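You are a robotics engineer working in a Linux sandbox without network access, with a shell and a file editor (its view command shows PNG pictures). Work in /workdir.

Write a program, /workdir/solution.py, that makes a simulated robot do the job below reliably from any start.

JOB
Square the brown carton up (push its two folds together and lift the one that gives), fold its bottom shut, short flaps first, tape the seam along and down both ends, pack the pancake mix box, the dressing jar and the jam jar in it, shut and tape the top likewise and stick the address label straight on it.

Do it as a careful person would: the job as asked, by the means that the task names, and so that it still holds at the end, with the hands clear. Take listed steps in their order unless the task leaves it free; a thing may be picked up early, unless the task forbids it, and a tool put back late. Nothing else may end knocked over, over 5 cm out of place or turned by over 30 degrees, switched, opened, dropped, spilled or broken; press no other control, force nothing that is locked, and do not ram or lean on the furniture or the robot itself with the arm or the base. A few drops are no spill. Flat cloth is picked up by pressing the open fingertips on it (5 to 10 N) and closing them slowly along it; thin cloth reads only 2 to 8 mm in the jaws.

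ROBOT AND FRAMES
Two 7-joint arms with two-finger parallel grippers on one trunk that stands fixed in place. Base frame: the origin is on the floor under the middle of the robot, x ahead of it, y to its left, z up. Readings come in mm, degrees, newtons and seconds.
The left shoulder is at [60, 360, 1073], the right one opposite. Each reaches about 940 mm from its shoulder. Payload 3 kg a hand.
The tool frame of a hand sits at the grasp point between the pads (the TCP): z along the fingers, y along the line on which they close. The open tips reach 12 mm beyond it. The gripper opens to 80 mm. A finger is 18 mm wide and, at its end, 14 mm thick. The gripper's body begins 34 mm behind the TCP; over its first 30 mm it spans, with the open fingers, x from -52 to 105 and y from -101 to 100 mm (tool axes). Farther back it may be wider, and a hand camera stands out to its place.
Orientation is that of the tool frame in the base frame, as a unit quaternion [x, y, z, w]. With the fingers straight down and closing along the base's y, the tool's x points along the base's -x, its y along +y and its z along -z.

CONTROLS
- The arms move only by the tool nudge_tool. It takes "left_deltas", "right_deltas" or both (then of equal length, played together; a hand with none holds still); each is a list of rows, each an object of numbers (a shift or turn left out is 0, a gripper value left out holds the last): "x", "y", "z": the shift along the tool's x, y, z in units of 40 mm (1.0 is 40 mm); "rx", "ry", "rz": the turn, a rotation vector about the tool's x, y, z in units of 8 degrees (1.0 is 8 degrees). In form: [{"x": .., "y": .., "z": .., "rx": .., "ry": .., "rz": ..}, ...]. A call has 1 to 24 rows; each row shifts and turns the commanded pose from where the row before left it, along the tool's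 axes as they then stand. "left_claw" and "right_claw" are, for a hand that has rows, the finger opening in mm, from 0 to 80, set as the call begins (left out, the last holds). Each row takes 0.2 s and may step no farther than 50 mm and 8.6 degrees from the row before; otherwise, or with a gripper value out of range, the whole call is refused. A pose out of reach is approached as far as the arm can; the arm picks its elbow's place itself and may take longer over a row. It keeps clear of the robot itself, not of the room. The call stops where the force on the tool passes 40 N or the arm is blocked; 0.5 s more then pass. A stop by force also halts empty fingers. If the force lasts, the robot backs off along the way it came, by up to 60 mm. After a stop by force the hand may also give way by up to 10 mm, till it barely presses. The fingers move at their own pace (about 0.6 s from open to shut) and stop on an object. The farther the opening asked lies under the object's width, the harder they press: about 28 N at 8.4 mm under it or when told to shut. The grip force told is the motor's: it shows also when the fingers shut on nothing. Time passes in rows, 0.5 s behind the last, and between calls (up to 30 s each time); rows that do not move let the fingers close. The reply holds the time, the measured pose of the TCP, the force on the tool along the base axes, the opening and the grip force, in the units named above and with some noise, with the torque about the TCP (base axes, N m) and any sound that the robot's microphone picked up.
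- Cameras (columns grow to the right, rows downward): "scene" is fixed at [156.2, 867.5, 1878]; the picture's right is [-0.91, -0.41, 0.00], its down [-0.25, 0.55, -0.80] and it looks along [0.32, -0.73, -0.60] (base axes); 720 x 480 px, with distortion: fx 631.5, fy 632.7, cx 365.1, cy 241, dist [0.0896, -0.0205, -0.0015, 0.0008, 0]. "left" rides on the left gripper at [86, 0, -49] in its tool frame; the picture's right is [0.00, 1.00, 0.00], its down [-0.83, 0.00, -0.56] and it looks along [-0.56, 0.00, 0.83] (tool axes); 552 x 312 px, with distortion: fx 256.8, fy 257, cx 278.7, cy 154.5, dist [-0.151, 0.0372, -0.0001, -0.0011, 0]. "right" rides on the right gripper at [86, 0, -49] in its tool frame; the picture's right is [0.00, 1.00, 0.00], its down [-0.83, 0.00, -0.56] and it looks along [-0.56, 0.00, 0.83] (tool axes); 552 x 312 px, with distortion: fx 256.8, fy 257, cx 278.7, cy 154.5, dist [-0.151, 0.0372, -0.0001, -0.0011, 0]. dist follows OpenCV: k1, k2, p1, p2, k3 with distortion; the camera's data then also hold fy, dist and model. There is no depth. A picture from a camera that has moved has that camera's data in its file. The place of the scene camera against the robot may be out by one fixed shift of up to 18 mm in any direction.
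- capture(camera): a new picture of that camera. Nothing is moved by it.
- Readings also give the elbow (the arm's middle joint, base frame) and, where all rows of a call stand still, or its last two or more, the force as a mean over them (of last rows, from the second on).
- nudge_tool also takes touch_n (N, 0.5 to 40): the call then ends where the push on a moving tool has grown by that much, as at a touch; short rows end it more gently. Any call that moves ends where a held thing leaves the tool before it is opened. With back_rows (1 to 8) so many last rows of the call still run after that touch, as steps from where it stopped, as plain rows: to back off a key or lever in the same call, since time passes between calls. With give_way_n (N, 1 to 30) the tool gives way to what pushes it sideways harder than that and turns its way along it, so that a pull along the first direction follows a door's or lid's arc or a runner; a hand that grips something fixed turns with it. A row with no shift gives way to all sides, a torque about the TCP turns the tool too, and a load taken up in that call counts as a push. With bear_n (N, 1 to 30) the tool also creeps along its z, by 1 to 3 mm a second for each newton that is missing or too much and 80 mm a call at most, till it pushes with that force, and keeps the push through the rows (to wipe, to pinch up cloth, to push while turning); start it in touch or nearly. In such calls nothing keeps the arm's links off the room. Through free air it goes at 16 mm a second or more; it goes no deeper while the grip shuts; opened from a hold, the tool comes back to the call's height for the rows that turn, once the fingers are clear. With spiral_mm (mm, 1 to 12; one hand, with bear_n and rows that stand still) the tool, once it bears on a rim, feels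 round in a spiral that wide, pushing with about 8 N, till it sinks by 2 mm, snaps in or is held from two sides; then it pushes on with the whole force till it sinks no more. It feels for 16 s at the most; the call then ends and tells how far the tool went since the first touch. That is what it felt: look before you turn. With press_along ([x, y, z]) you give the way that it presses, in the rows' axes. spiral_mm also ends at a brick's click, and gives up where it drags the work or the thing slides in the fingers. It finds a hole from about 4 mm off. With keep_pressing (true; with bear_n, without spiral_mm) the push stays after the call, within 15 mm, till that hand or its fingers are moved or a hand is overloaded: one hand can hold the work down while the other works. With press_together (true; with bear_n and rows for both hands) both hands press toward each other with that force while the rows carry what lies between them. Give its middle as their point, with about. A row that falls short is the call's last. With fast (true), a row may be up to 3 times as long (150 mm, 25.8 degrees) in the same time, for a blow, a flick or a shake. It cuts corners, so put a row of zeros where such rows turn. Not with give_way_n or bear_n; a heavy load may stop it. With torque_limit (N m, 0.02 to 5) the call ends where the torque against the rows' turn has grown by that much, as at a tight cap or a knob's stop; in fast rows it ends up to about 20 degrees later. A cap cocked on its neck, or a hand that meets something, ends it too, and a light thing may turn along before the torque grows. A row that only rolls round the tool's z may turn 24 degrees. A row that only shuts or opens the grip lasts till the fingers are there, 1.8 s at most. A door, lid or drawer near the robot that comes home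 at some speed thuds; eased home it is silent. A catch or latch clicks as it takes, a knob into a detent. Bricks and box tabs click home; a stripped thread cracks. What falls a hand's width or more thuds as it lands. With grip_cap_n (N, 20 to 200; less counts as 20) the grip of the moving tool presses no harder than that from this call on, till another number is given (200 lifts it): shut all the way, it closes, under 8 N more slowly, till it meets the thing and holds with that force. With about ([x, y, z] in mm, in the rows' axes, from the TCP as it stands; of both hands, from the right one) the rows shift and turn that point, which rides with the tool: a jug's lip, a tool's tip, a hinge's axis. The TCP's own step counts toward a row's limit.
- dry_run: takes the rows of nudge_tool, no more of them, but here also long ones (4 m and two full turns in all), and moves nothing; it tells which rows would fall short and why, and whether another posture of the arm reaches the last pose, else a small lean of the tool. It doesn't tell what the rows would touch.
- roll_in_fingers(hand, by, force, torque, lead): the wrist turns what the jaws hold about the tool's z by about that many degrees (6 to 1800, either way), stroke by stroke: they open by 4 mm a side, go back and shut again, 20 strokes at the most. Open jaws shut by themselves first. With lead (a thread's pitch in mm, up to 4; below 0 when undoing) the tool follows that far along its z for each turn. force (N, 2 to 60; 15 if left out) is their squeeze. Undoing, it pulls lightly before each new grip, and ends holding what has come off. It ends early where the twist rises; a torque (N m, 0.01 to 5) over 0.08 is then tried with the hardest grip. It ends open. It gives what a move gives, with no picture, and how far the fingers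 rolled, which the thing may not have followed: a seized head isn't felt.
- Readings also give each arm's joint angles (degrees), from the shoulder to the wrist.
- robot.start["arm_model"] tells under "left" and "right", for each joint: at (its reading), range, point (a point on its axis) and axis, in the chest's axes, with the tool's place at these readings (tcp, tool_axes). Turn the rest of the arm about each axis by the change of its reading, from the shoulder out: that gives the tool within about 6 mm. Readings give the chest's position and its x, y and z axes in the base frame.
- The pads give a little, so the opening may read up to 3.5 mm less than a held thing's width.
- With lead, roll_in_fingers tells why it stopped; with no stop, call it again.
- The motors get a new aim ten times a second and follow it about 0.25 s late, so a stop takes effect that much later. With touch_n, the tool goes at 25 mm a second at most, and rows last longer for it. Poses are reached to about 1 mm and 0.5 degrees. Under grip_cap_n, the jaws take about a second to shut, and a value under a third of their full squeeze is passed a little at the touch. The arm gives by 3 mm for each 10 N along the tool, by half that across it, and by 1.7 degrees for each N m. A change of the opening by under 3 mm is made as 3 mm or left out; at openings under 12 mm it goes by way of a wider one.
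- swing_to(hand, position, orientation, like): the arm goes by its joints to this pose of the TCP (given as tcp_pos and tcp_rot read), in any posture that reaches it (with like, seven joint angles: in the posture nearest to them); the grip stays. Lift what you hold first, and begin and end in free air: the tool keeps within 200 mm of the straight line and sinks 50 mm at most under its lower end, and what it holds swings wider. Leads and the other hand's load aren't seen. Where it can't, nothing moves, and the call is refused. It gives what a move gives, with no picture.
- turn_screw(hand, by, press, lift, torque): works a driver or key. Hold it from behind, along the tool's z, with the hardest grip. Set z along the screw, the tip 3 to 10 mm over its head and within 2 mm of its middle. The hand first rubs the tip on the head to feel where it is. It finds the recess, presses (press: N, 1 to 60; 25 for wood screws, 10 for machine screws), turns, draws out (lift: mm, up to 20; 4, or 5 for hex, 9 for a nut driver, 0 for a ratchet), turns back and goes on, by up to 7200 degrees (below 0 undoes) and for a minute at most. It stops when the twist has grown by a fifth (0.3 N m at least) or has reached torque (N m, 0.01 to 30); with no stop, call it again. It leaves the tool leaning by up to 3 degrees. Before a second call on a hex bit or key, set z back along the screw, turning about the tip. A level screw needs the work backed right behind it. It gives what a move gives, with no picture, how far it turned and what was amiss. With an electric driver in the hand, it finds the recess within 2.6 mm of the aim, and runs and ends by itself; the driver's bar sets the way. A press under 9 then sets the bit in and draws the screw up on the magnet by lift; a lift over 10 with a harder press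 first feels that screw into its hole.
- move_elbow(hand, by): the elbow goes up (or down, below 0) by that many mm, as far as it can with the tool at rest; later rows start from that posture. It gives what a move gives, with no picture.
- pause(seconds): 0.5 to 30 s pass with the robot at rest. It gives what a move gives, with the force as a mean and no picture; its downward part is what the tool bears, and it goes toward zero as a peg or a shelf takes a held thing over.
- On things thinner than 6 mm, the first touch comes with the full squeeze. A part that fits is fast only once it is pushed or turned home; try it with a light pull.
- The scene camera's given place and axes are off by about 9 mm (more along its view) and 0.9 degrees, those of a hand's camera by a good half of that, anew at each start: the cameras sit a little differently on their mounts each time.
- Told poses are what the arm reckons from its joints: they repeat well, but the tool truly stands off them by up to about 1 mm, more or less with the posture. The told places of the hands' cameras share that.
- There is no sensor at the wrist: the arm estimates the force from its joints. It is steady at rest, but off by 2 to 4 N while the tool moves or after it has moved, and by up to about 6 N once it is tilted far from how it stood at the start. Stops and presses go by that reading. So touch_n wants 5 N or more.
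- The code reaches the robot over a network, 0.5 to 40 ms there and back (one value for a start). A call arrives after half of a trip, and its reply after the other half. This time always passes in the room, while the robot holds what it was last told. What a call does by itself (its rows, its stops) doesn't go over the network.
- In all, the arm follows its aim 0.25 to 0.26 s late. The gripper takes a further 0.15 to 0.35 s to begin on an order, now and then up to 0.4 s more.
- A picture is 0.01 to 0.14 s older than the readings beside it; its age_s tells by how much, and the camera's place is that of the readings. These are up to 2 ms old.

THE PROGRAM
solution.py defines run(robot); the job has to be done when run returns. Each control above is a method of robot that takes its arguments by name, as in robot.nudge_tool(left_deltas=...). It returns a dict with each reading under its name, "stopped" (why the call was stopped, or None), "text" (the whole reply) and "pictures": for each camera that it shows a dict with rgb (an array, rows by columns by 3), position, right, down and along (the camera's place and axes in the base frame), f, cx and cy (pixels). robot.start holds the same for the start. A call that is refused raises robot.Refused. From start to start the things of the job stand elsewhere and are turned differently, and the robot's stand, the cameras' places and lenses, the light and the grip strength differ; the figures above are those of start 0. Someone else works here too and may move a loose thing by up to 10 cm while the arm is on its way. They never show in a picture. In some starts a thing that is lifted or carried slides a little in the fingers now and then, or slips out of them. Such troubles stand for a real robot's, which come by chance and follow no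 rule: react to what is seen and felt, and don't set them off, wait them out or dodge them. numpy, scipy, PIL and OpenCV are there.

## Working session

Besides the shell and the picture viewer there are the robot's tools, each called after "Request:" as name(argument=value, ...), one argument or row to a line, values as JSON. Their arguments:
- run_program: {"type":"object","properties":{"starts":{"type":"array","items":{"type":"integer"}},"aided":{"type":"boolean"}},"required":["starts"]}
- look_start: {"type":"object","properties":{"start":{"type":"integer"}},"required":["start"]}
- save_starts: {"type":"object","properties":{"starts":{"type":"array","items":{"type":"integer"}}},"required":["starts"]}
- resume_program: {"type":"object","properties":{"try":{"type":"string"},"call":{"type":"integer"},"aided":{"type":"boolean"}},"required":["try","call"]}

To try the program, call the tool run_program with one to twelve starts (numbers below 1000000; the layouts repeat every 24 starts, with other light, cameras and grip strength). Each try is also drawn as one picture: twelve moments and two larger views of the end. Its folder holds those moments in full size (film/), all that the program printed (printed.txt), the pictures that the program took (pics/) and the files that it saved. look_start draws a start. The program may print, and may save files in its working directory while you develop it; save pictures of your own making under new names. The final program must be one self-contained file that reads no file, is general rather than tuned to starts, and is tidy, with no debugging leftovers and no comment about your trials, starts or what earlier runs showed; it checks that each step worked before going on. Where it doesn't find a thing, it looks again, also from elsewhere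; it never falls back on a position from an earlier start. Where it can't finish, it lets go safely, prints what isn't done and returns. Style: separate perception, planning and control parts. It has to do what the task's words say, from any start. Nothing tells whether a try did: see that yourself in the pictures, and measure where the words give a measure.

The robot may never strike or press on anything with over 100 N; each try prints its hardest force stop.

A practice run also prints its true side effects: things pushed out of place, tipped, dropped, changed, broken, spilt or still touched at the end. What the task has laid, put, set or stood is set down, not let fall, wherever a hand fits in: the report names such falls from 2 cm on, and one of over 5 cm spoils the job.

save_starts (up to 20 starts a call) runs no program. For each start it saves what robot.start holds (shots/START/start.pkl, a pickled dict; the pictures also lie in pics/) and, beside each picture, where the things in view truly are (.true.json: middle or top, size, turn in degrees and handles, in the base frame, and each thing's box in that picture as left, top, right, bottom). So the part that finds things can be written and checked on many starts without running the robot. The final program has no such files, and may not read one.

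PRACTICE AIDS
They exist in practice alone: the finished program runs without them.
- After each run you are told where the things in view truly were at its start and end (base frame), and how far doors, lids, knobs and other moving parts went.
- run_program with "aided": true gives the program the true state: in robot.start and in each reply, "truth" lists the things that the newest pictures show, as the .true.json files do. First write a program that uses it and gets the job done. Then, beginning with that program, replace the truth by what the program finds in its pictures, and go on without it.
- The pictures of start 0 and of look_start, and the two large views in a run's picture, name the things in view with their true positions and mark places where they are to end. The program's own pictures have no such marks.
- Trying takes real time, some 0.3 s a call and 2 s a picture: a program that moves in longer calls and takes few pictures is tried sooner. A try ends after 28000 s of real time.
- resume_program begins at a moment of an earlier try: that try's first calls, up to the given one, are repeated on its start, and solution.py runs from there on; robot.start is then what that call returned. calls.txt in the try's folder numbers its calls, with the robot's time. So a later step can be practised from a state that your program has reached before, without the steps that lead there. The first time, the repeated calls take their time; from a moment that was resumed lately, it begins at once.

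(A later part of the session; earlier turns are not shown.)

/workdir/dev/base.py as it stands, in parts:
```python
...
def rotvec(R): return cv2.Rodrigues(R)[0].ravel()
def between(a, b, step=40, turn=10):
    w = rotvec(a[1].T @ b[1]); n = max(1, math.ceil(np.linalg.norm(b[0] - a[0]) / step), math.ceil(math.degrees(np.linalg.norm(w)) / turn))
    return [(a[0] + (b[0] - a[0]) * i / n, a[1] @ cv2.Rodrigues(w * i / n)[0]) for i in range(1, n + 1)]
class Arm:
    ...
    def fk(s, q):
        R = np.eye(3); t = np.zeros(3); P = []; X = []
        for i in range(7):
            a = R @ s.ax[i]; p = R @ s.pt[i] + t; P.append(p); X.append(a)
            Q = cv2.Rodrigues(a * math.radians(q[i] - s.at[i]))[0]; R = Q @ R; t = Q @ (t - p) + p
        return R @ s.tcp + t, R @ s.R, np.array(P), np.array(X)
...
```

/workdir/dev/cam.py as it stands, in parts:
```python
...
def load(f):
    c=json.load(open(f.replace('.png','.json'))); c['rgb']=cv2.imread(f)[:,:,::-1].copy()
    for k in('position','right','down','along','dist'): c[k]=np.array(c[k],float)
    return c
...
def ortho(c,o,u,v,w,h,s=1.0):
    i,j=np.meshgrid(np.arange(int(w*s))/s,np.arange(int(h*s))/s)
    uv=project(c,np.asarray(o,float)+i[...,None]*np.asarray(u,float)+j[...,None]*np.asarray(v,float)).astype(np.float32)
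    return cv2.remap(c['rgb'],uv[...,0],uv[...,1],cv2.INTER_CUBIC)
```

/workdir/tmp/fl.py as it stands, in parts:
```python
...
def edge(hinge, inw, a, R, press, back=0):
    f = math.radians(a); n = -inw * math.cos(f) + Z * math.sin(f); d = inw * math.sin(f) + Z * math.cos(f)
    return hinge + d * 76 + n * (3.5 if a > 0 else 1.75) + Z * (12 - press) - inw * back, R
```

```bash
cd /workdir; python3 - <<'EOF'
import pickle
for s in range(24):
    d=pickle.load(open(f'shots/{s}/start.pkl','rb'))
    print(s,[round(v) for v in d['left_tcp_pos']],[round(v) for v in d['right_tcp_pos']],[round(v,2) for v in d['left_tcp_rot']],[round(v) for v in d['pictures']['scene']['position']], [round(v) for v in d['left_joint angles']])
EOF
ls runs/049_start4 runs/049_start4/film; head -3 runs/049_start4/calls.txt
```

```text
0 [435, 548, 1036] [438, -382, 1091] [0.0, 1.0, 0.0, 0.0] [156, 868, 1878] [-27, -20, 0, 145, 0, 55, -27]
1 [484, 46, 1021] [385, -364, 1042] [-0.0, 1.0, -0.0, 0.0] [521, 232, 1616] [32, 0, 4, 127, 0, 54, 37]
2 [552, -6, 1014] [486, -356, 1040] [0.0, 1.0, 0.0, 0.0] [414, -805, 1607] [32, 14, 5, 109, -2, 57, 38]
3 [436, 547, 1050] [474, -475, 1085] [0.0, 1.0, 0.0, 0.0] [422, -891, 1499] [-27, -21, 0, 144, 0, 57, -27]
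4 [407, 50, 1092] [382, -356, 1042] [0.0, 1.0, 0.0, 0.0] [841, -796, 1536] [32, -15, 9, 132, 3, 63, 40]
5 [480, 74, 1039] [408, -353, 1020] [-0.0, 1.0, 0.0, 0.0] [419, -714, 1582] [26, -5, 8, 129, 1, 56, 34]
6 [545, 131, 1002] [388, -355, 1060] [0.0, 1.0, 0.0, 0.0] [780, -864, 1459] [20, 3, 5, 126, 0, 51, 25]
7 [406, 61, 1069] [565, -383, 1013] [0.0, 1.0, 0.0, 0.0] [560, 404, 1429] [32, -15, 8, 136, 3, 60, 39]
8 [632, 13, 1004] [502, -456, 1052] [0.0, 1.0, -0.0, 0.0] [454, -764, 1634] [27, 24, 5, 95, -2, 61, 33]
9 [561, 41, 992] [435, -336, 1075] [-0.0, 1.0, -0.0, -0.0] [285, -801, 1478] [27, 13, 6, 114, -2, 53, 34]
10 [409, 37, 1087] [374, -388, 1097] [0.0, 1.0, 0.0, 0.0] [419, 155, 1622] [35, -13, 7, 131, 2, 62, 41]
11 [620, 137, 1056] [417, -350, 1048] [0.0, 1.0, 0.0, 0.0] [264, -824, 1444] [18, 10, 4, 108, -1, 62, 22]
12 [482, 57, 1007] [485, -369, 1026] [0.0, 1.0, 0.0, 0.0] [522, 282, 1550] [27, 0, 9, 129, 0, 51, 36]
13 [483, 47, 991] [467, -282, 1087] [0.0, 1.0, 0.0, 0.0] [922, -796, 1469] [31, 2, 6, 129, 0, 49, 37]
14 [434, 551, 1079] [395, -358, 1016] [0.0, 1.0, 0.0, 0.0] [403, -792, 1664] [-27, -23, 0, 141, 0, 62, -27]
15 [618, 37, 1065] [448, -475, 1004] [0.0, 1.0, 0.0, 0.0] [380, -290, 1738] [26, 17, 4, 97, -1, 66, 31]
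16 [433, 552, 1059] [565, -376, 1045] [0.0, 1.0, 0.0, 0.0] [279, 604, 1688] [-28, -21, 0, 143, 0, 58, -27]
17 [598, 23, 1049] [560, -402, 1058] [0.0, 1.0, 0.0, 0.0] [404, -808, 1539] [27, 16, 5, 100, -2, 64, 33]
18 [550, 26, 1076] [494, -354, 1031] [0.0, 1.0, -0.0, 0.0] [504, -834, 1547] [27, 8, 7, 108, -1, 64, 35]
19 [578, 37, 995] [471, -482, 1014] [0.0, 1.0, 0.0, 0.0] [337, -266, 1716] [27, 15, 6, 110, -2, 55, 33]
20 [429, 560, 1001] [492, -347, 1068] [0.0, 1.0, 0.0, -0.0] [42, 806, 1880] [-26, -17, -3, 148, -1, 49, -28]
21 [438, 544, 1041] [386, -371, 991] [0.0, 1.0, 0.0, 0.0] [356, -776, 1703] [-24, -20, -2, 145, -1, 55, -25]
22 [609, 26, 1022] [407, -334, 999] [0.0, 1.0, 0.0, 0.0] [436, -769, 1626] [27, 19, 5, 101, -2, 61, 33]
23 [408, 50, 1095] [390, -386, 1060] [0.0, 1.0, 0.0, 0.0] [367, 388, 1389] [32, -15, 9, 132, 3, 64, 40]
runs/049_start4:
calls.txt
film
film.png
log.json
pics
printed.txt
solution.py

runs/049_start4/film:
00_0s.png
01_15s.png
02_30s.png
03_36s.png
04_51s.png
05_62s.png
06_76s.png
07_91s.png
08_108s.png
09_114s.png
10_128s.png
11_138s.png
1 3.0 s nudge_tool
2 4.9 s swing_to
3 9.4 s nudge_tool
```

View /workdir/runs/049_start4/film.png

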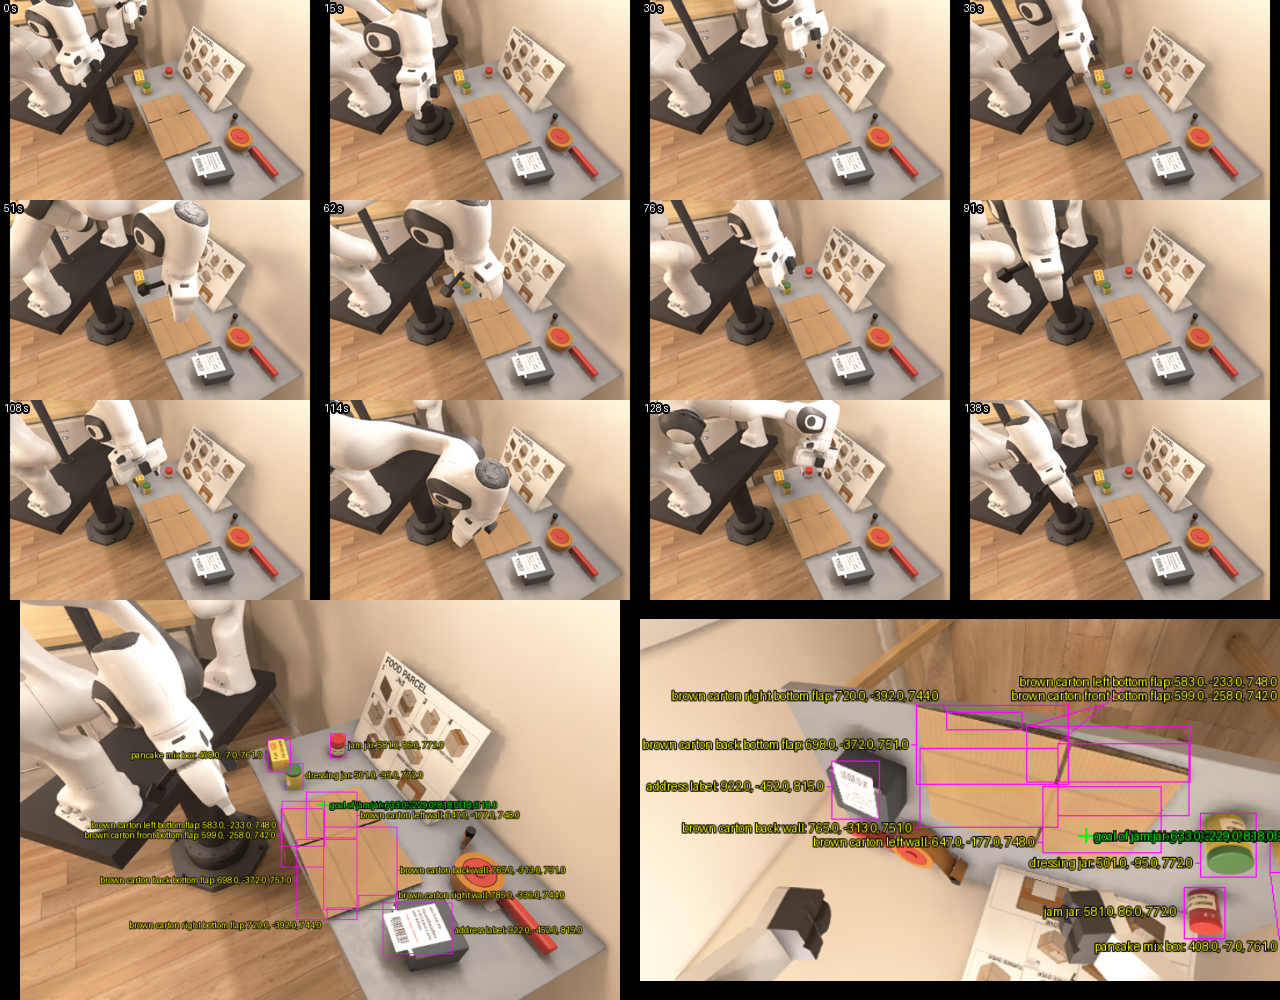

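```bash
cd /workdir
cat dev/cam.py; cat > tmp/k3.py <<'EOF'
exec(open('/workdir/dev/base.py').read()); exec(open('/workdir/dev/box.py').read())
import pickle
arm=Arm(pickle.load(open('/workdir/shots/4/start.pkl','rb'))['arm_model']['right'],-1)
L=json.load(open('/workdir/runs/049_start4/log.json'))
def minnorm(q,p0,R0,p1,R1):
    q=np.array(q,float)
    for p,R in between((p0,R0),(p1,R1),5,1):
        for k in range(2):
            x,Q,P,X=arm.fk(q); e=np.r_[(p-x)/300,rotvec(R@Q.T)]
            J=np.vstack([np.cross(X,x-P).T/300,X.T]); q=q+np.degrees(np.linalg.pinv(J)@e)
    n=np.linalg.svd(J)[2][-1]; return q,n*np.sign(n[0])
for a,b in zip(L,L[1:]):
    if b['kind']=='swing': print('swing',np.round(b['q'])); continue
    pa,Ra=arm.fk(np.array(a['q']))[:2]; pb,Rb=arm.fk(np.array(b['q']))[:2]
    q,n=minnorm(a['q'],pa,Ra,pb,Rb)
    print(b['kind'],b['n'],'dt%.1f'%(b['t']-a['t']),np.round(b['q']),'drift %.1f'%((np.array(b['q'])-q)@n),'n',(n*10).round(),'el',arm.fk(np.array(b['q']))[2][3].round())
EOF
python3 tmp/k3.py
```

```text
import numpy as np, json, cv2
def load(f):
    c=json.load(open(f.replace('.png','.json'))); c['rgb']=cv2.imread(f)[:,:,::-1].copy()
    for k in('position','right','down','along','dist'): c[k]=np.array(c[k],float)
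    return c
def K(c): return np.array([[c['f'],0,c['cx']],[0,c['fy'],c['cy']],[0,0,1]])
def project(c,P):
    P=np.asarray(P,float); d=(P-c['position'])@np.array([c['right'],c['down'],c['along']]).T
    z=np.maximum(d[...,2],1e-6); x=d[...,0]/z; y=d[...,1]/z; r=x*x+y*y; k1,k2,p1,p2,k3=c['dist']
    s=1+k1*r+k2*r*r+k3*r**3
    return np.stack([c['f']*(x*s+2*p1*x*y+p2*(r+2*x*x))+c['cx'],c['fy']*(y*s+p1*(r+2*y*y)+2*p2*x*y)+c['cy']],-1)
def ray(c,uv):
    n=cv2.undistortPointsIter(np.asarray(uv,float).reshape(-1,1,2),K(c),c['dist'],None,None,(3,30,1e-6)).reshape(-1,2)
    return np.c_[n,np.ones(len(n))]@np.array([c['right'],c['down'],c['along']])
def onz(c,uv,z):
    r=ray(c,uv); return c['position']+r*((z-c['position'][2])/r[:,2])[:,None]
def ortho(c,o,u,v,w,h,s=1.0):
    i,j=np.meshgrid(np.arange(int(w*s))/s,np.arange(int(h*s))/s)
    uv=project(c,np.asarray(o,float)+i[...,None]*np.asarray(u,float)+j[...,None]*np.asarray(v,float)).astype(np.float32)
    return cv2.remap(c['rgb'],uv[...,0],uv[...,1],cv2.INTER_CUBIC)
still 20 dt4.5 [  1.  -6.   2. 129.  -1.  39.  10.] drift -0.0 n [ 7.  0. -7. -0. -1.  0.  1.] el [ 110. -356. 1396.]
move 45 dt1.7 [ -6.  22.  -2.  86.  11.  86. -42.] drift 0.6 n [ 6.  0. -7. -0.  2.  0. -2.] el [ 252. -382. 1337.]
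move 10 dt4.1 [ -6. -12.  -4. 137. -32.  49.  -7.] drift -0.0 n [ 7. -0. -7. -0. -2.  1.  1.] el [  72. -367. 1399.]
move 45 dt2.5 [  9.  -4.  12. 121. -24.  72. -11.] drift -0.1 n [ 7.  0. -7. -0. -0.  0.  0.] el [ 117. -335. 1394.]
move 10 dt4.7 [  1. -12.  -5. 133. -10.  40. -33.] drift -0.1 n [ 7. -0. -7. -0. -2.  0.  2.] el [  75. -367. 1399.]
move 45 dt2.7 [ 2. 27. -3. 84. -8. 83. 12.] drift -0.6 n [ 6.  0. -7.  0.  3. -0. -2.] el [ 277. -357. 1317.]
move 10 dt6.2 [ 18.   6.   3. 108. -22.  51.  60.] drift -0.1 n [ 7. -0. -7.  0.  1. -0. -1.] el [ 166. -319. 1379.]
move 45 dt1.7 [  5.   4.  -5. 120. -10.  51.  10.] drift -0.4 n [ 7.  0. -7.  0.  1. -0. -0.] el [ 166. -357. 1382.]
move 10 dt3.1 [  8. -17.  -5. 132.  -4.  52. -13.] drift -0.2 n [ 7. -0. -6. -0. -3.  0.  2.] el [  46. -369. 1399.]
move 45 dt1.3 [  4.  -4. -13. 138.  -4.  25. -26.] drift -0.3 n [ 7. -0. -7. -0. -1.  0.  1.] el [ 117. -374. 1394.]
swing [-77. -27.  76. 128.  36.  46. -38.]
still 20 dt4.5 [-77. -27.  76. 128.  36.  46. -38.] drift 0.1 n [ 3.  5. -2.  1. -6. -3.  4.] el [ 111. -222. 1365.]
move 45 dt1.1 [-99. -32.  99. 104.  39.  65. -11.] drift 0.1 n [ 1. -5. -4. -1.  6.  3. -3.] el [ 169. -197. 1334.]
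move 10 dt3.3 [-62. -32.  71. 140.  37.  34. -41.] drift 1.8 n [ 3.  4. -2.  1. -6. -3.  4.] el [  59. -194. 1354.]
move 45 dt1.9 [-152.  -44.  123.   65.   36.   94.  -50.] drift 0.3 n [ 3. -3. -7. -0.  5.  2. -2.] el [ 316. -303. 1268.]
move 10 dt3.7 [-117.  -22.  105.  129.   16.   25.  -88.] drift -1.0 n [ 2. -3. -2. -0.  7.  1. -5.] el [ 193. -273. 1358.]
move 45 dt1.9 [-63. -22.  62. 135.  37.  66. -86.] drift 0.4 n [ 6.  4. -5.  0. -4. -2.  3.] el [  87. -254. 1381.]
move 10 dt5.1 [-56.  27.  61.  86. -13.  85. -61.] drift 0.3 n [ 4. -3. -7.  0.  4. -1. -3.] el [ 220. -469. 1336.]
move 45 dt1.5 [-38.  35.  62.  87. -18.  73. -56.] drift 0.5 n [ 3. -4. -6.  0.  5. -1. -3.] el [ 272. -435. 1310.]
move 10 dt6.0 [-57.  20.  53. 106. -12.  70. -32.] drift -0.9 n [ 6. -3. -7.  0.  3. -1. -2.] el [ 200. -455. 1352.]
move 45 dt1.4 [-22.  39.  40.  77. -25.  88.  16.] drift 1.9 n [ 4. -2. -7.  0.  4. -1. -2.] el [ 311. -404. 1278.]
swing [ 105.   24. -106.  128.   32.   45.  -21.]
still 20 dt4.5 [ 105.   24. -106.  128.   32.   45.  -21.] drift 0.1 n [ 4. -5. -2.  1. -6. -2.  4.] el [ 110. -237. 1371.]
move 45 dt1.7 [ 69.  39. -81. 112.  15.  70.  -6.] drift -1.5 n [ 1.  6. -3. -0.  6.  1. -4.] el [ 210. -193. 1311.]
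move 10 dt2.9 [ 102.   40. -101.  134.   25.   63.   10.] drift 0.8 n [ 2. -6. -1.  1. -6. -2.  5.] el [  99. -155. 1324.]
move 45 dt1.9 [ 100.    5. -112.  118.   24.   62.  -39.] drift -2.2 n [ 7. -1. -7.  0. -2. -1.  1.] el [ 135. -348. 1391.]
move 10 dt3.7 [ 106.   23. -128.  120.   12.   83.  -76.] drift 0.8 n [ 7. -3. -5.  0. -3. -1.  3.] el [ 102. -269. 1384.]
move 45 dt1.9 [ 119.   55. -115.  133.   44.   57.  -29.] drift 0.0 n [ 3. -5. -1.  1. -6. -4.  4.] el [   9. -115. 1283.]
move 10 dt2.9 [ 92.  41. -92. 117.  44.  82.  -7.] drift 1.1 n [ 1. -6.  2.  1. -5. -4.  3.] el [ 135. -153. 1314.]
move 45 dt1.8 [101.  61. -97. 124.  53.  68.  28.] drift 0.3 n [ 1. -6.  2.  1. -5. -4.  3.] el [  88.  -79. 1237.]
move 10 dt3.2 [ 123.   46. -118.  130.   59.   74.   -0.] drift 0.7 n [ 4. -6. -1.  1. -4. -5.  2.] el [  14. -153. 1321.]
move 45 dt1.4 [ 115.   41. -113.  119.   42.   78.  -14.] drift -0.3 n [ 4. -6. -1.  1. -5. -4.  3.] el [  52. -162. 1332.]
swing [-65. -14.  66. 129.  19.  41.  30.]
still 20 dt4.5 [-65. -14.  66. 129.  19.  41.  30.] drift 0.0 n [ 6.  3. -5.  0. -5. -1.  3.] el [ 108. -286. 1387.]
move 45 dt1.5 [-47.  44.  52.  74. -24.  88.  24.] drift 0.2 n [ 3. -3. -7.  0.  5. -1. -3.] el [ 284. -503. 1263.]
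move 10 dt4.9 [-54.  -3.  62. 118. -18.  77.  39.] drift 2.3 n [ 7.  1. -7. -0. -1.  0.  1.] el [ 132. -336. 1391.]
move 45 dt2.2 [-60.  14.  57. 100.  -5.  62.  68.] drift -3.2 n [ 6. -2. -7.  0.  3. -0. -2.] el [ 180. -430. 1369.]
move 10 dt6.8 [-14.  37.  47.  85. -43.  89.  91.] drift 0.5 n [ 4. -3. -7.  0.  4. -2. -2.] el [ 303. -356. 1291.]
move 45 dt1.9 [-63.  15.  62.  95. -17.  88.   9.] drift -0.5 n [ 5. -3. -7.  0.  3. -1. -2.] el [ 179. -433. 1368.]
move 10 dt1.9 [-66. -15.  50. 128.  17.  39. -60.] drift -2.2 n [ 6.  2. -6.  0. -4. -1.  3.] el [ 105. -306. 1392.]
move 45 dt1.3 [-70.  12.  61. 118. -22.  52. -24.] drift -3.4 n [ 6. -2. -7.  0.  3. -1. -2.] el [ 164. -435. 1373.]
move 10 dt3.3 [-59.   2.  63. 118. -28.  51.  23.] drift 2.7 n [ 7. -1. -7.  0.  1. -0. -0.] el [ 148. -363. 1388.]
move 45 dt1.7 [-28. -22.  21. 155.  16.  19. -63.] drift 0.5 n [ 5.  1. -6.  0. -5. -1.  4.] el [  35. -313. 1395.]
```

```bash
cd /workdir
cat > tmp/t.py <<'EOF'
import sys; sys.path.insert(0,'/workdir/dev')
from cam import *
import glob
out=[]
for s in (4,6,13):
    c=load(glob.glob(f'/workdir/shots/{s}/pics/*scene.png')[0])
    im=ortho(c,[1300,400,780],[0,-1,0],[-1,0,0],1200,1100,0.4).copy()
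    P=lambda x,y:(int((400-y)*.4),int((1300-x)*.4))
    for r in (800,900,1000): cv2.circle(im,P(60,-360),int(r*.4),(0,0,255),1)
    for x in range(300,1300,100):
        for y in range(-700,400,100): cv2.circle(im,P(x,y),1,(0,0,0),-1)
    cv2.circle(im,P(1000,-300),3,(0,255,0),-1)
    out.append(im)
cv2.imwrite('/workdir/tmp/m.png',np.hstack(out)[:,:,::-1])
EOF
python3 tmp/t.py
```

```text
(no output)
```

View /workdir/tmp/m.png

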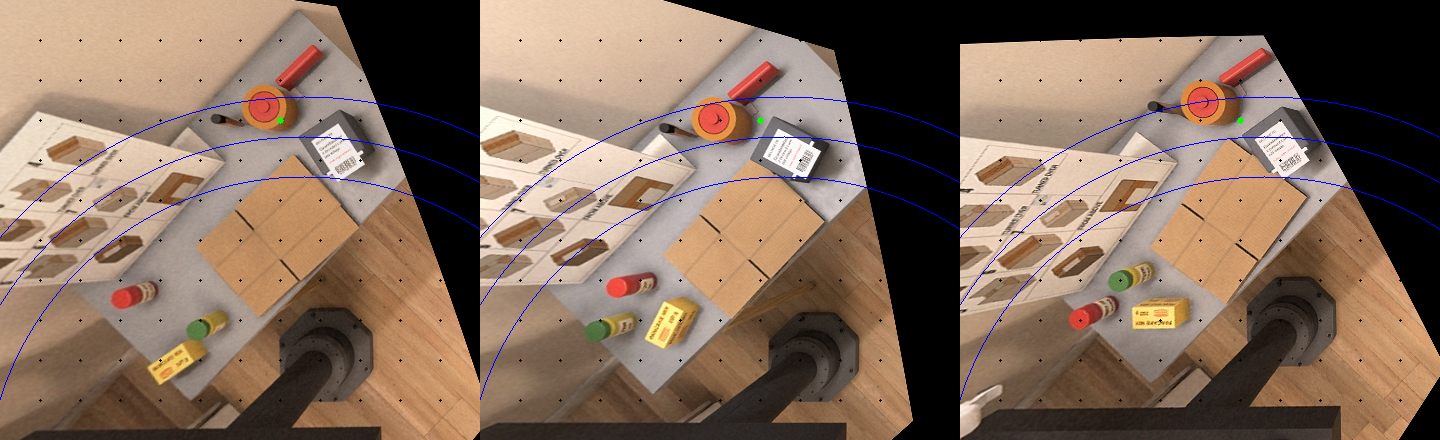

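```bash
cd /workdir
for r in 018 019 022 024; do echo "=== $r"; sed -n '/^def run/,$p' runs/${r}_start11/solution.py; done; grep -n "^def " runs/022_start11/solution.py | tail -8
```

```text
=== 018
def run(robot):
    b = Bot(robot)
    b.go(claw=dict(left=30, right=30), left=[([600, 0, 1000], frame([0, 0, -1], x=[0, -1, 0]))], right=[([707, -330, 900], DOWN)])
    b.move('right', [707, -330, 790])
    b.move('right', [707, -330, 761], step=5)
    b.move('right', [625, -292, 761], step=3)
    b.move('right', [625, -292, 850]); b.st('up', 'right')
    t = b.T['brown carton']; c = np.array(t['centre']); a = math.radians(t['yaw']); e = -A(math.cos(a), math.sin(a), 0); c[2] = 743.5
    def left(phi, th, shift, push):
        R = lean(-e, th); f = math.radians(phi)
        up = R @ A(9, 0, 12); low = R @ A(-9, 0, 12)
        z = 741.5 - low[2]; h = z + up[2] - 743.5
        s = 0 if h < 3.5 * math.cos(f) else h / math.tan(f) - 3.5 / math.sin(f)
        s = min(s, 3)
        p = c + e * (105 - shift - s - push) - up; p[2] = z
        return p, R
    def right(phi, shift, d, lift=0):
        R = lean(e, 10); f = math.radians(phi)
        return c - e * (105 + shift) + (150 - d) * (-e * math.cos(f) + Z * math.sin(f)) - R @ A(9, 0, 12) + Z * lift, R
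    up = lambda pr, d: (pr[0] + Z * d, pr[1])
    L = left(2, 10, 0, -5); P = right(2, 0, -5)
    b.go(left=[up(L, 90)], right=[up(P, 90)])
    b.go(step=10, left=[up(L, 10)], right=[up(P, 10)])
    b.go(step=2, left=[L, left(2, 10, 0, 8), left(2, 10, 0, 8)], right=[P, right(2, 0, 8), right(6, 0, 8)]); b.st('in', 'scene')
    for phi, th, sh, d in [(15, 10, 0, 6), (30, 12, 8, 4), (45, 25, 30, 3), (60, 38, 60, 3), (70, 45, 80, 3), (78, 50, 100, 3)]:
        b.go(step=4, turn=2, left=[left(phi, th, sh, d)], right=[right(phi, sh, d)]); b.st('arc %d' % phi, 'scene')
    L = b.cmd['left']
    b.move('left', L[0] + e * 15 + Z * 8, step=3); b.st('left out', 'scene')
    b.move('left', L[0] + e * 120 + Z * 200); 
    for phi in [90, 100, 110, 118, 124, 115, 105, 95, 85]:
        b.move('right', *right(phi, 100, 3), step=4); b.st('arc %d' % phi, 'scene')
    b.move('right', b.cmd['right'][0] - e * 20 + Z * 30); b.st('free', 'scene')
=== 019
def run(robot):
    b = Bot(robot)
    b.cmd = dict(left=left(45, 25, 30, 3), right=right(45, 30, 3))
    for k in range(1, 13):
        f = k / 12
        phi, th, sh, d = 45 + 25 * f, 25 + 20 * f, 30 + 50 * f, 3
        b.go(step=4, turn=2, left=[left(phi, th, sh, d)], right=[right(phi, sh, d)]); b.st('arc %d' % phi); print(b.last['left_joint angles'], b.last['left_wrist_torque'], b.last['left_elbow'])
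=== 022
def run(robot):
    b = Bot(robot)
    b.cmd = dict(left=left(70, 45, 80, 3), right=right(70, 80, 3))
    for a in [(78, 6, 54, 110, 1, 1), (88, 7, 63, 140, 1, 1), (90, 7, 63, 140, 1, 4)]:
        b.go(step=4, turn=2, **both(*a)); b.st(str(a), 'scene')
    L = b.cmd['left']
    b.move('left', L[0] + e * 8 - Z * 5, step=2); b.st('left out', 'scene')
    b.move('left', L[0] + e * 20 - Z * 5, step=2); b.st('left out', 'scene')
    b.move('left', L[0] + e * 120 + Z * 250)
    for phi, d in [(100, 3), (115, 2), (130, 1), (145, 0), (160, 0), (170, 0), (175, 0), (160, 0), (145, 0), (130, 0), (115, 0), (100, 0), (90, 0), (80, 0)]:
        b.move('right', *right(phi, 140, d), step=4); b.st('arc %d' % phi, 'scene')
    b.move('right', b.cmd['right'][0] - e * 20 + Z * 30); b.st('free', 'scene')
=== 024
def run(robot):
    b = Bot(robot); sync(b)
    b.move('right', [650, -600, 1100], DOWN)
    a = math.radians(-22); R = frame([math.cos(a), math.sin(a), 0], y=[0, 0, -1])
    p = A(519, -362, 895)
    flip = [(A(*pos), rot(Z, yaw) @ rot([0, 1, 0], a) @ R) for a, yaw, pos in [(5, 0, [519, -362, 940]), (30, 10, [530, -350, 1020]), (60, 35, [570, -320, 1060]), (90, 65, [640, -250, 1050]), (90, 90, [660, -220, 1030]), (90, 90, [660, -220, 1000]), (90, 90, [660, -220, 990]), (90, 90, [660, -220, 983])]]
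    enter(b, 'left', [(p + [-45, 0, 0], R), (p, R)] + flip, claw=30)
    b.move('left', p, R, step=8); b.grip('left', 0); show(b, 'grip')
    for f in flip:
        b.move('left', *f, step=15, turn=4); show(b, '')
    print(b.last['left_joint angles'])
98:def gunpose(c, pitch, pull, up=A(0, 0, 1), sx=-1):
102:def sync(b):
104:def parts(b):
107:def lean(inw, deg):
112:def left(phi, th, shift, push):
120:def right(phi, shift, d, lift=0):
123:def both(psi, al, th, shift, push, d):
128:def run(robot):
```

```bash
cd /workdir; sed -n 110,127p runs/022_start11/solution.py; cat tmp/fl.py; sed -n 1,40p runs/022_start11/printed.txt | cut -c1-170; for r in 029 032 033; do echo "=== $r"; sed -n '/^def run/,$p' runs/${r}_start11/solution.py; done
```

```text
up = lambda pr, d: (pr[0] + Z * d, pr[1])
c = A(635, -227, 743.5); e = A(0, 1, 0)
def left(phi, th, shift, push):
    R = lean(-e, th); f = math.radians(phi)
    up = R @ A(9, 0, 12); low = R @ A(-9, 0, 12)
    z = 741.5 - low[2]; h = z + up[2] - 743.5
    s = 0 if h < 3.5 * math.cos(f) else h / math.tan(f) - 3.5 / math.sin(f)
    s = min(s, 3)
    p = c + e * (105 - shift - s - push) - up; p[2] = z
    return p, R
def right(phi, shift, d, lift=0):
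    R = lean(e, 10); f = math.radians(phi)
    return c - e * (105 + shift) + (150 - d) * (-e * math.cos(f) + Z * math.sin(f)) - R @ A(9, 0, 12) + Z * lift, R
def both(psi, al, th, shift, push, d):
    B = c - e * (105 + shift); a = math.radians(al); f = math.radians(psi)
    D = B + 210 * (e * math.cos(a) + Z * math.sin(a)); C = B + (150 - d) * (-e * math.cos(f) + Z * math.sin(f))
    RL = lean(-e, th); RR = lean(e, 10)
    return dict(left=[(D + unit(C - D) * push - RL @ A(9, 0, 12), RL)], right=[(C - RR @ A(9, 0, 12), RR)])
a0 = math.radians(-22); R0 = rot(Z, 90) @ rot([0, 1, 0], 90) @ frame([math.cos(a0), math.sin(a0), 0], y=[0, 0, -1]); p0 = A(659.7, -220.5, 983)
hl = A(660, -222, 918); hr = A(660, -372, 917.5)
p1 = A(725, -373.8, 982); R1 = frame([0, 0, -1], x=[1, 0, 0])
def pose(a, r=0):
    Q = rot([1, 0, 0], -a)
    return hl + Q @ (p0 - hl + Z * r), Q @ R0
def poser(a, r=0):
    Q = rot([1, 0, 0], a)
    return hr + Q @ (p1 - hr + Z * r), Q @ R1
def tipon(hinge, inw, a, r, R, half=14):
    """vertical closed tip on the outer face of a flap folded by a"""
    f = math.radians(a); n = -inw * math.cos(f) + Z * math.sin(f); d = inw * math.sin(f) + Z * math.cos(f)
    if a <= 90: return hinge + d * r + n * 3.5 - inw * half + Z * 12, R
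    return hinge + d * (r - 2 * half) + n * 3.5 + inw * half + Z * 12, R
def edge(hinge, inw, a, R, press, back=0):
    f = math.radians(a); n = -inw * math.cos(f) + Z * math.sin(f); d = inw * math.sin(f) + Z * math.cos(f)
    return hinge + d * 76 + n * (3.5 if a > 0 else 1.75) + Z * (12 - press) - inw * back, R
(78, 6, 54, 110, 1, 1) t44 L [ 634.5 -219.4  765.3] F[ 0.9  5.  -5.1] w30.6 R [ 636.4 -484.8  901.1] F[ 0.3 -1.2  4.9] w29.4
      [635.0, -339.0, 753.0] -90.0 6  ang84.3 
(88, 7, 63, 140, 1, 1) t46 L [ 635.  -249.5  766.7] F[ 1.1  5.2 -3.8] w30.6 R [ 636.5 -489.   904.6] F[ 0.2 -1.   5.8] w29.6
      [635.0, -368.0, 755.0] -90.0 7  ang95.1 
(90, 7, 63, 140, 1, 4) t47 L [ 634.9 -249.8  766.8] F[ 1.  5. -4.] w30.6 R [ 636.9 -484.8  904.6] F[-1.5 -0.6 10.7] w29.6
      [635.0, -369.0, 755.0] -90.0 7  ang96.9 
left out t48 L [ 634.6 -244.   765.9] F[-0.4 -2.9  2.9] w30.6 R [ 636.9 -484.6  904.6] F[-0.8  0.  10.7] w29.6
      [635.0, -367.0, 742.0] -90.0 0  ang89.6 
left out t50 L [ 634.4 -231.9  765.9] F[ 0.6 -4.2  3.9] w30.6 R [ 636.9 -484.7  904.6] F[-0.9 -0.2 10.8] w29.6
      [635.0, -367.0, 742.0] -90.0 0  ang89.6 
arc 100 t54 L [ 634.3 -130.4 1018.3] F[ 0.6  0.7 -3.8] w30.6 R [ 637.  -457.9  903. ] F[-3.2  0.9 10.5] w29.6
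      [635.0, -367.0, 742.0] -90.0 0  ang99.9 
arc 115 t56 L [ 634.4 -130.3 1018.3] F[ 0.7  0.9 -4. ] w30.6 R [ 636.7 -419.4  891.4] F[-0.1  2.6  8.3] w29.6
      [635.0, -367.0, 742.0] -90.0 0  ang115.4 
arc 130 t59 L [ 634.5 -130.4 1018.1] F[ 0.6  0.9 -4. ] w30.6 R [ 636.3 -387.5  868.7] F[0.5 0.1 2.9] w29.8
      [635.0, -372.0, 742.0] -90.0 0  ang131.9 
stopped stopped in row 10 (right hand): the force on the tool passed its limit at 44 N (the readings are from after the stop); the commanded pose is now the measured one
arc 145 t62 L [ 634.6 -130.7 1017.5] F[ 0.6  1.5 -3.7] w30.6 R [ 640.5 -371.9  863.3] F[-1.4 -0.3  5.6] w29.6
      [639.0, -362.0, 742.0] -90.0 0  ang135.0 
stopped stopped in row 7 (right hand): the force on the tool passed its limit at 43 N (the readings are from after the stop); the commanded pose is now the measured one
arc 160 t64 L [ 634.6 -130.2 1017.8] F[ 0.4  1.1 -3.4] w30.6 R [ 642.4 -372.   862.8] F[-1.3 -0.5  7. ] w29.4
      [641.0, -361.0, 742.0] -90.0 0  ang135.0 
stopped stopped in row 6 (right hand): the force on the tool passed its limit at 42 N (the readings are from after the stop); the commanded pose is now the measured one
arc 170 t65 L [ 634.4 -130.  1017.6] F[ 1.2  0.2 -2.4] w30.6 R [ 643.7 -371.7  862.9] F[-1.  -1.6  6.6] w29.6
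      [642.0, -361.0, 742.0] -89.0 0  ang135.0 
stopped stopped in row 6 (right hand): the force on the tool passed its limit at 43 N (the readings are from after the stop); the commanded pose is now the measured one
arc 175 t67 L [ 634.4 -129.5 1017.8] F[ 0.6 -0.1 -3.5] w30.6 R [ 645.1 -371.9  862.9] F[-2.4 -0.1  9.2] w29.6
      [643.0, -361.0, 742.0] -89.0 0  ang135.0 
stopped stopped in row 6 (right hand): the force on the tool passed its limit at 40 N (the readings are from after the stop); the commanded pose is now the measured one
arc 160 t69 L [ 634.7 -129.2 1017.7] F[-0.5  0.  -2.9] w30.6 R [ 646.2 -371.7  863. ] F[-0.8 -1.1  8.6] w29.6
      [644.0, -360.0, 742.0] -89.0 0  ang135.0 
stopped stopped in row 8 (right hand): the force on the tool passed its limit at 42 N (the readings are from after the stop); the commanded pose is now the measured one
arc 145 t71 L [ 634.6 -129.2 1017.7] F[ 0.1  0.1 -3.4] w30.6 R [ 644.9 -369.5  863.1] F[-1.9  0.4  8.3] w29.6
      [642.0, -358.0, 742.0] -89.0 0  ang135.0 
arc 130 t72 L [ 634.5 -129.7 1017.7] F[-0.1  0.4 -3.3] w30.6 R [ 635.5 -386.2  868.1] F[1.  0.6 2.9] w29.4
      [634.0, -369.0, 742.0] -90.0 0  ang132.1 
arc 115 t75 L [ 634.5 -129.7 1017.7] F[-0.1  0.4 -3.4] w30.6 R [ 634.9 -419.6  888.3] F[-1.  -0.5  0.7] w29.6
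      [634.0, -369.0, 742.0] -90.0 0  ang117.4 
arc 100 t78 L [ 634.4 -129.6 1017.7] F[-0.5  0.4 -3.3] w30.6 R [ 634.4 -456.8  900.3] F[ 0.2 -0.6 -0.3] w29.6
      [634.0, -368.0, 742.0] -90.0 0  ang102.2 
=== 029
def run(robot):
    b = Bot(robot); sync(b)
    p, R = b.cmd['left']
    b.go(step=10, left=[(p + [0, 0, 8], R), (p + [-8, 50, 8], R), (p + [-8, 50, 0], R)]); b.grip('left', 30)
    b.move('left', p + [-8, 65, 60], R); b.move('left', [520, 50, 1100]); show(b, 'free')
    bx = truebox(b)
    for end in (1, -1):
        first = shortpose(bx, end, 0, 0)
        if end == 1: enter(b, 'right', [up(first, 30), first, shortpose(bx, 1, 110, 0), shortpose(bx, -1, 0, 0), shortpose(bx, -1, 110, 0)], claw=0)
        else: b.move('right', *up(first, 30))
        b.move('right', *up(first, 4), step=10); b.move('right', *up(first, -5), step=2); show(b, 'press')
        pr = lambda x: np.interp(x, [0, 20, 45, 90], [5, 5.5, 3.5, 2.5])
        b.go(step=5, right=[shortpose(bx, end, x, pr(x)) for x in range(5, 91, 5)]); show(b, 'fold 90')
        b.go(step=5, right=[shortpose(bx, end, x, pr(x)) for x in range(95, 111, 5)]); show(b, 'fold 110')
        b.go(step=8, right=[shortpose(bx, end, x, 0) for x in (100, 90, 80, 70, 60, 50)] + [up(shortpose(bx, end, 50, 0), 60)]); show(b, 'rest')
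    bx = truebox(b); R = lean(bx.ey, 28); hold = bx.at(0, 15, -1) - R @ A(-9, 0, 12), R
    b.move('right', *up(hold, 70), claw=80); b.move('right', *up(hold, -2), step=5); show(b, 'hold')
=== 032
def run(robot):
    b = Bot(robot); sync(b); b.cap()
    bx = truebox(b)
    P = lambda a, pr: longpose(bx, 1, a, pr, x=-85, out=35, back=35)
    first = P(0, 0)
    b.move('left', *up(first, 15))
    b.move('left', *up(first, 4), step=10); b.move('left', *up(first, -6), step=2); show(b, 'press')
    pr = lambda x: np.interp(x, [0, 20, 45, 90], [6, 7, 5, 3])
    for a in (15, 30, 45):
        b.go(step=5, left=[P(x, pr(x)) for x in (a - 10, a - 5, a)]); show(b, 'fold %d' % a)
    p, R = b.cmd['right']
    b.move('right', p - R[:, 2] * 25, step=5); show(b, 'holder up')
    b.move('right', p - R[:, 2] * 150); show(b, 'holder off')
    for a in (60, 75, 90):
        b.go(step=5, left=[P(x, pr(x)) for x in (a - 10, a - 5, a)]); show(b, 'fold %d' % a)
=== 033
def run(robot):
    b = Bot(robot); sync(b); b.cap()
    bx = truebox(b)
    P = lambda a, pr: longpose(bx, 1, a, pr, x=-85, out=35, back=35)
    b.go(step=8, left=[P(x, 0) for x in (80, 70, 60, 50, 40)] + [up(P(40, 0), 40)])
    b.move('left', [520, 0, 1100]); show(b, 'left off')
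    bx = truebox(b)
    P = lambda a, pr: longpose(bx, -1, a, pr, x=0, out=30, back=5)
    first = P(0, 0)
    enter(b, 'right', [up(first, 40), first, P(45, 0), P(90, 0)], claw=0)
    b.move('right', *up(first, 4), step=10); b.move('right', *up(first, -7), step=2); show(b, 'press')
    pr = lambda x: np.interp(x, [0, 20, 45, 90], [7, 8, 5, 3])
    for a in (30, 60, 90):
        b.go(step=5, right=[P(x, pr(x)) for x in range(a - 25, a + 1, 5)]); show(b, 'fold %d' % a)
    b.go(step=8, right=[P(x, 0) for x in (80, 70, 60, 50, 40)] + [up(P(40, 0), 60)]); show(b, 'rest')
    b.move('right', [650, -480, 1100], DOWN, claw=44)
    b.look('right', A(720, -520, 1050), [890, -560, 760], [0, 1, 0])
    g, u, v = gun(b)
    hub = g + 37.5 * u + 12.5 * v; hub[2] = 793
    d = unit((hub - [60, -360, 0]) * [1, 1, 0]); side = A(-d[1], d[0], 0)
    R = frame(d * math.sin(0.5) - A(0, 0, math.cos(0.5)), y=side)
    tip = R @ [9, 0, 12]
    b.move('right', hub - tip + [0, 0, 30], R)
    b.move('right', hub - tip + [0, 0, 4], R, step=10)
    b.move('right', hub - tip + [0, 0, -7], R, step=2); b.st('press')
    b.move('right', hub - tip + [-30, 70, -6], R, step=4)
    b.move('right', hub - tip + [-105, 140, -6], R, step=4); b.st('drag')
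    b.move('right', hub - tip + [-105, 140, 160], R)
    b.look('right', A(700, -540, 1080), [820, -500, 760], [0, 1, 0])
    g, u, v = gun(b)
    p = g - 42 * u - 17 * v
    R = frame([0, 0, -1], x=-u)
    enter(b, 'right', [(p + [0, 0, 120], R), (p, R)], claw=50)
    b.move('right', p, R, step=10); b.st('at')
    b.grip('right', 0); b.st('grip')
    b.move('right', p + [0, 0, 60], R, step=15); b.move('right', p + [-20, -60, 320], R, step=25); b.st('lift', 'right'); gun(b); print(b.last['right_joint angles'])
```

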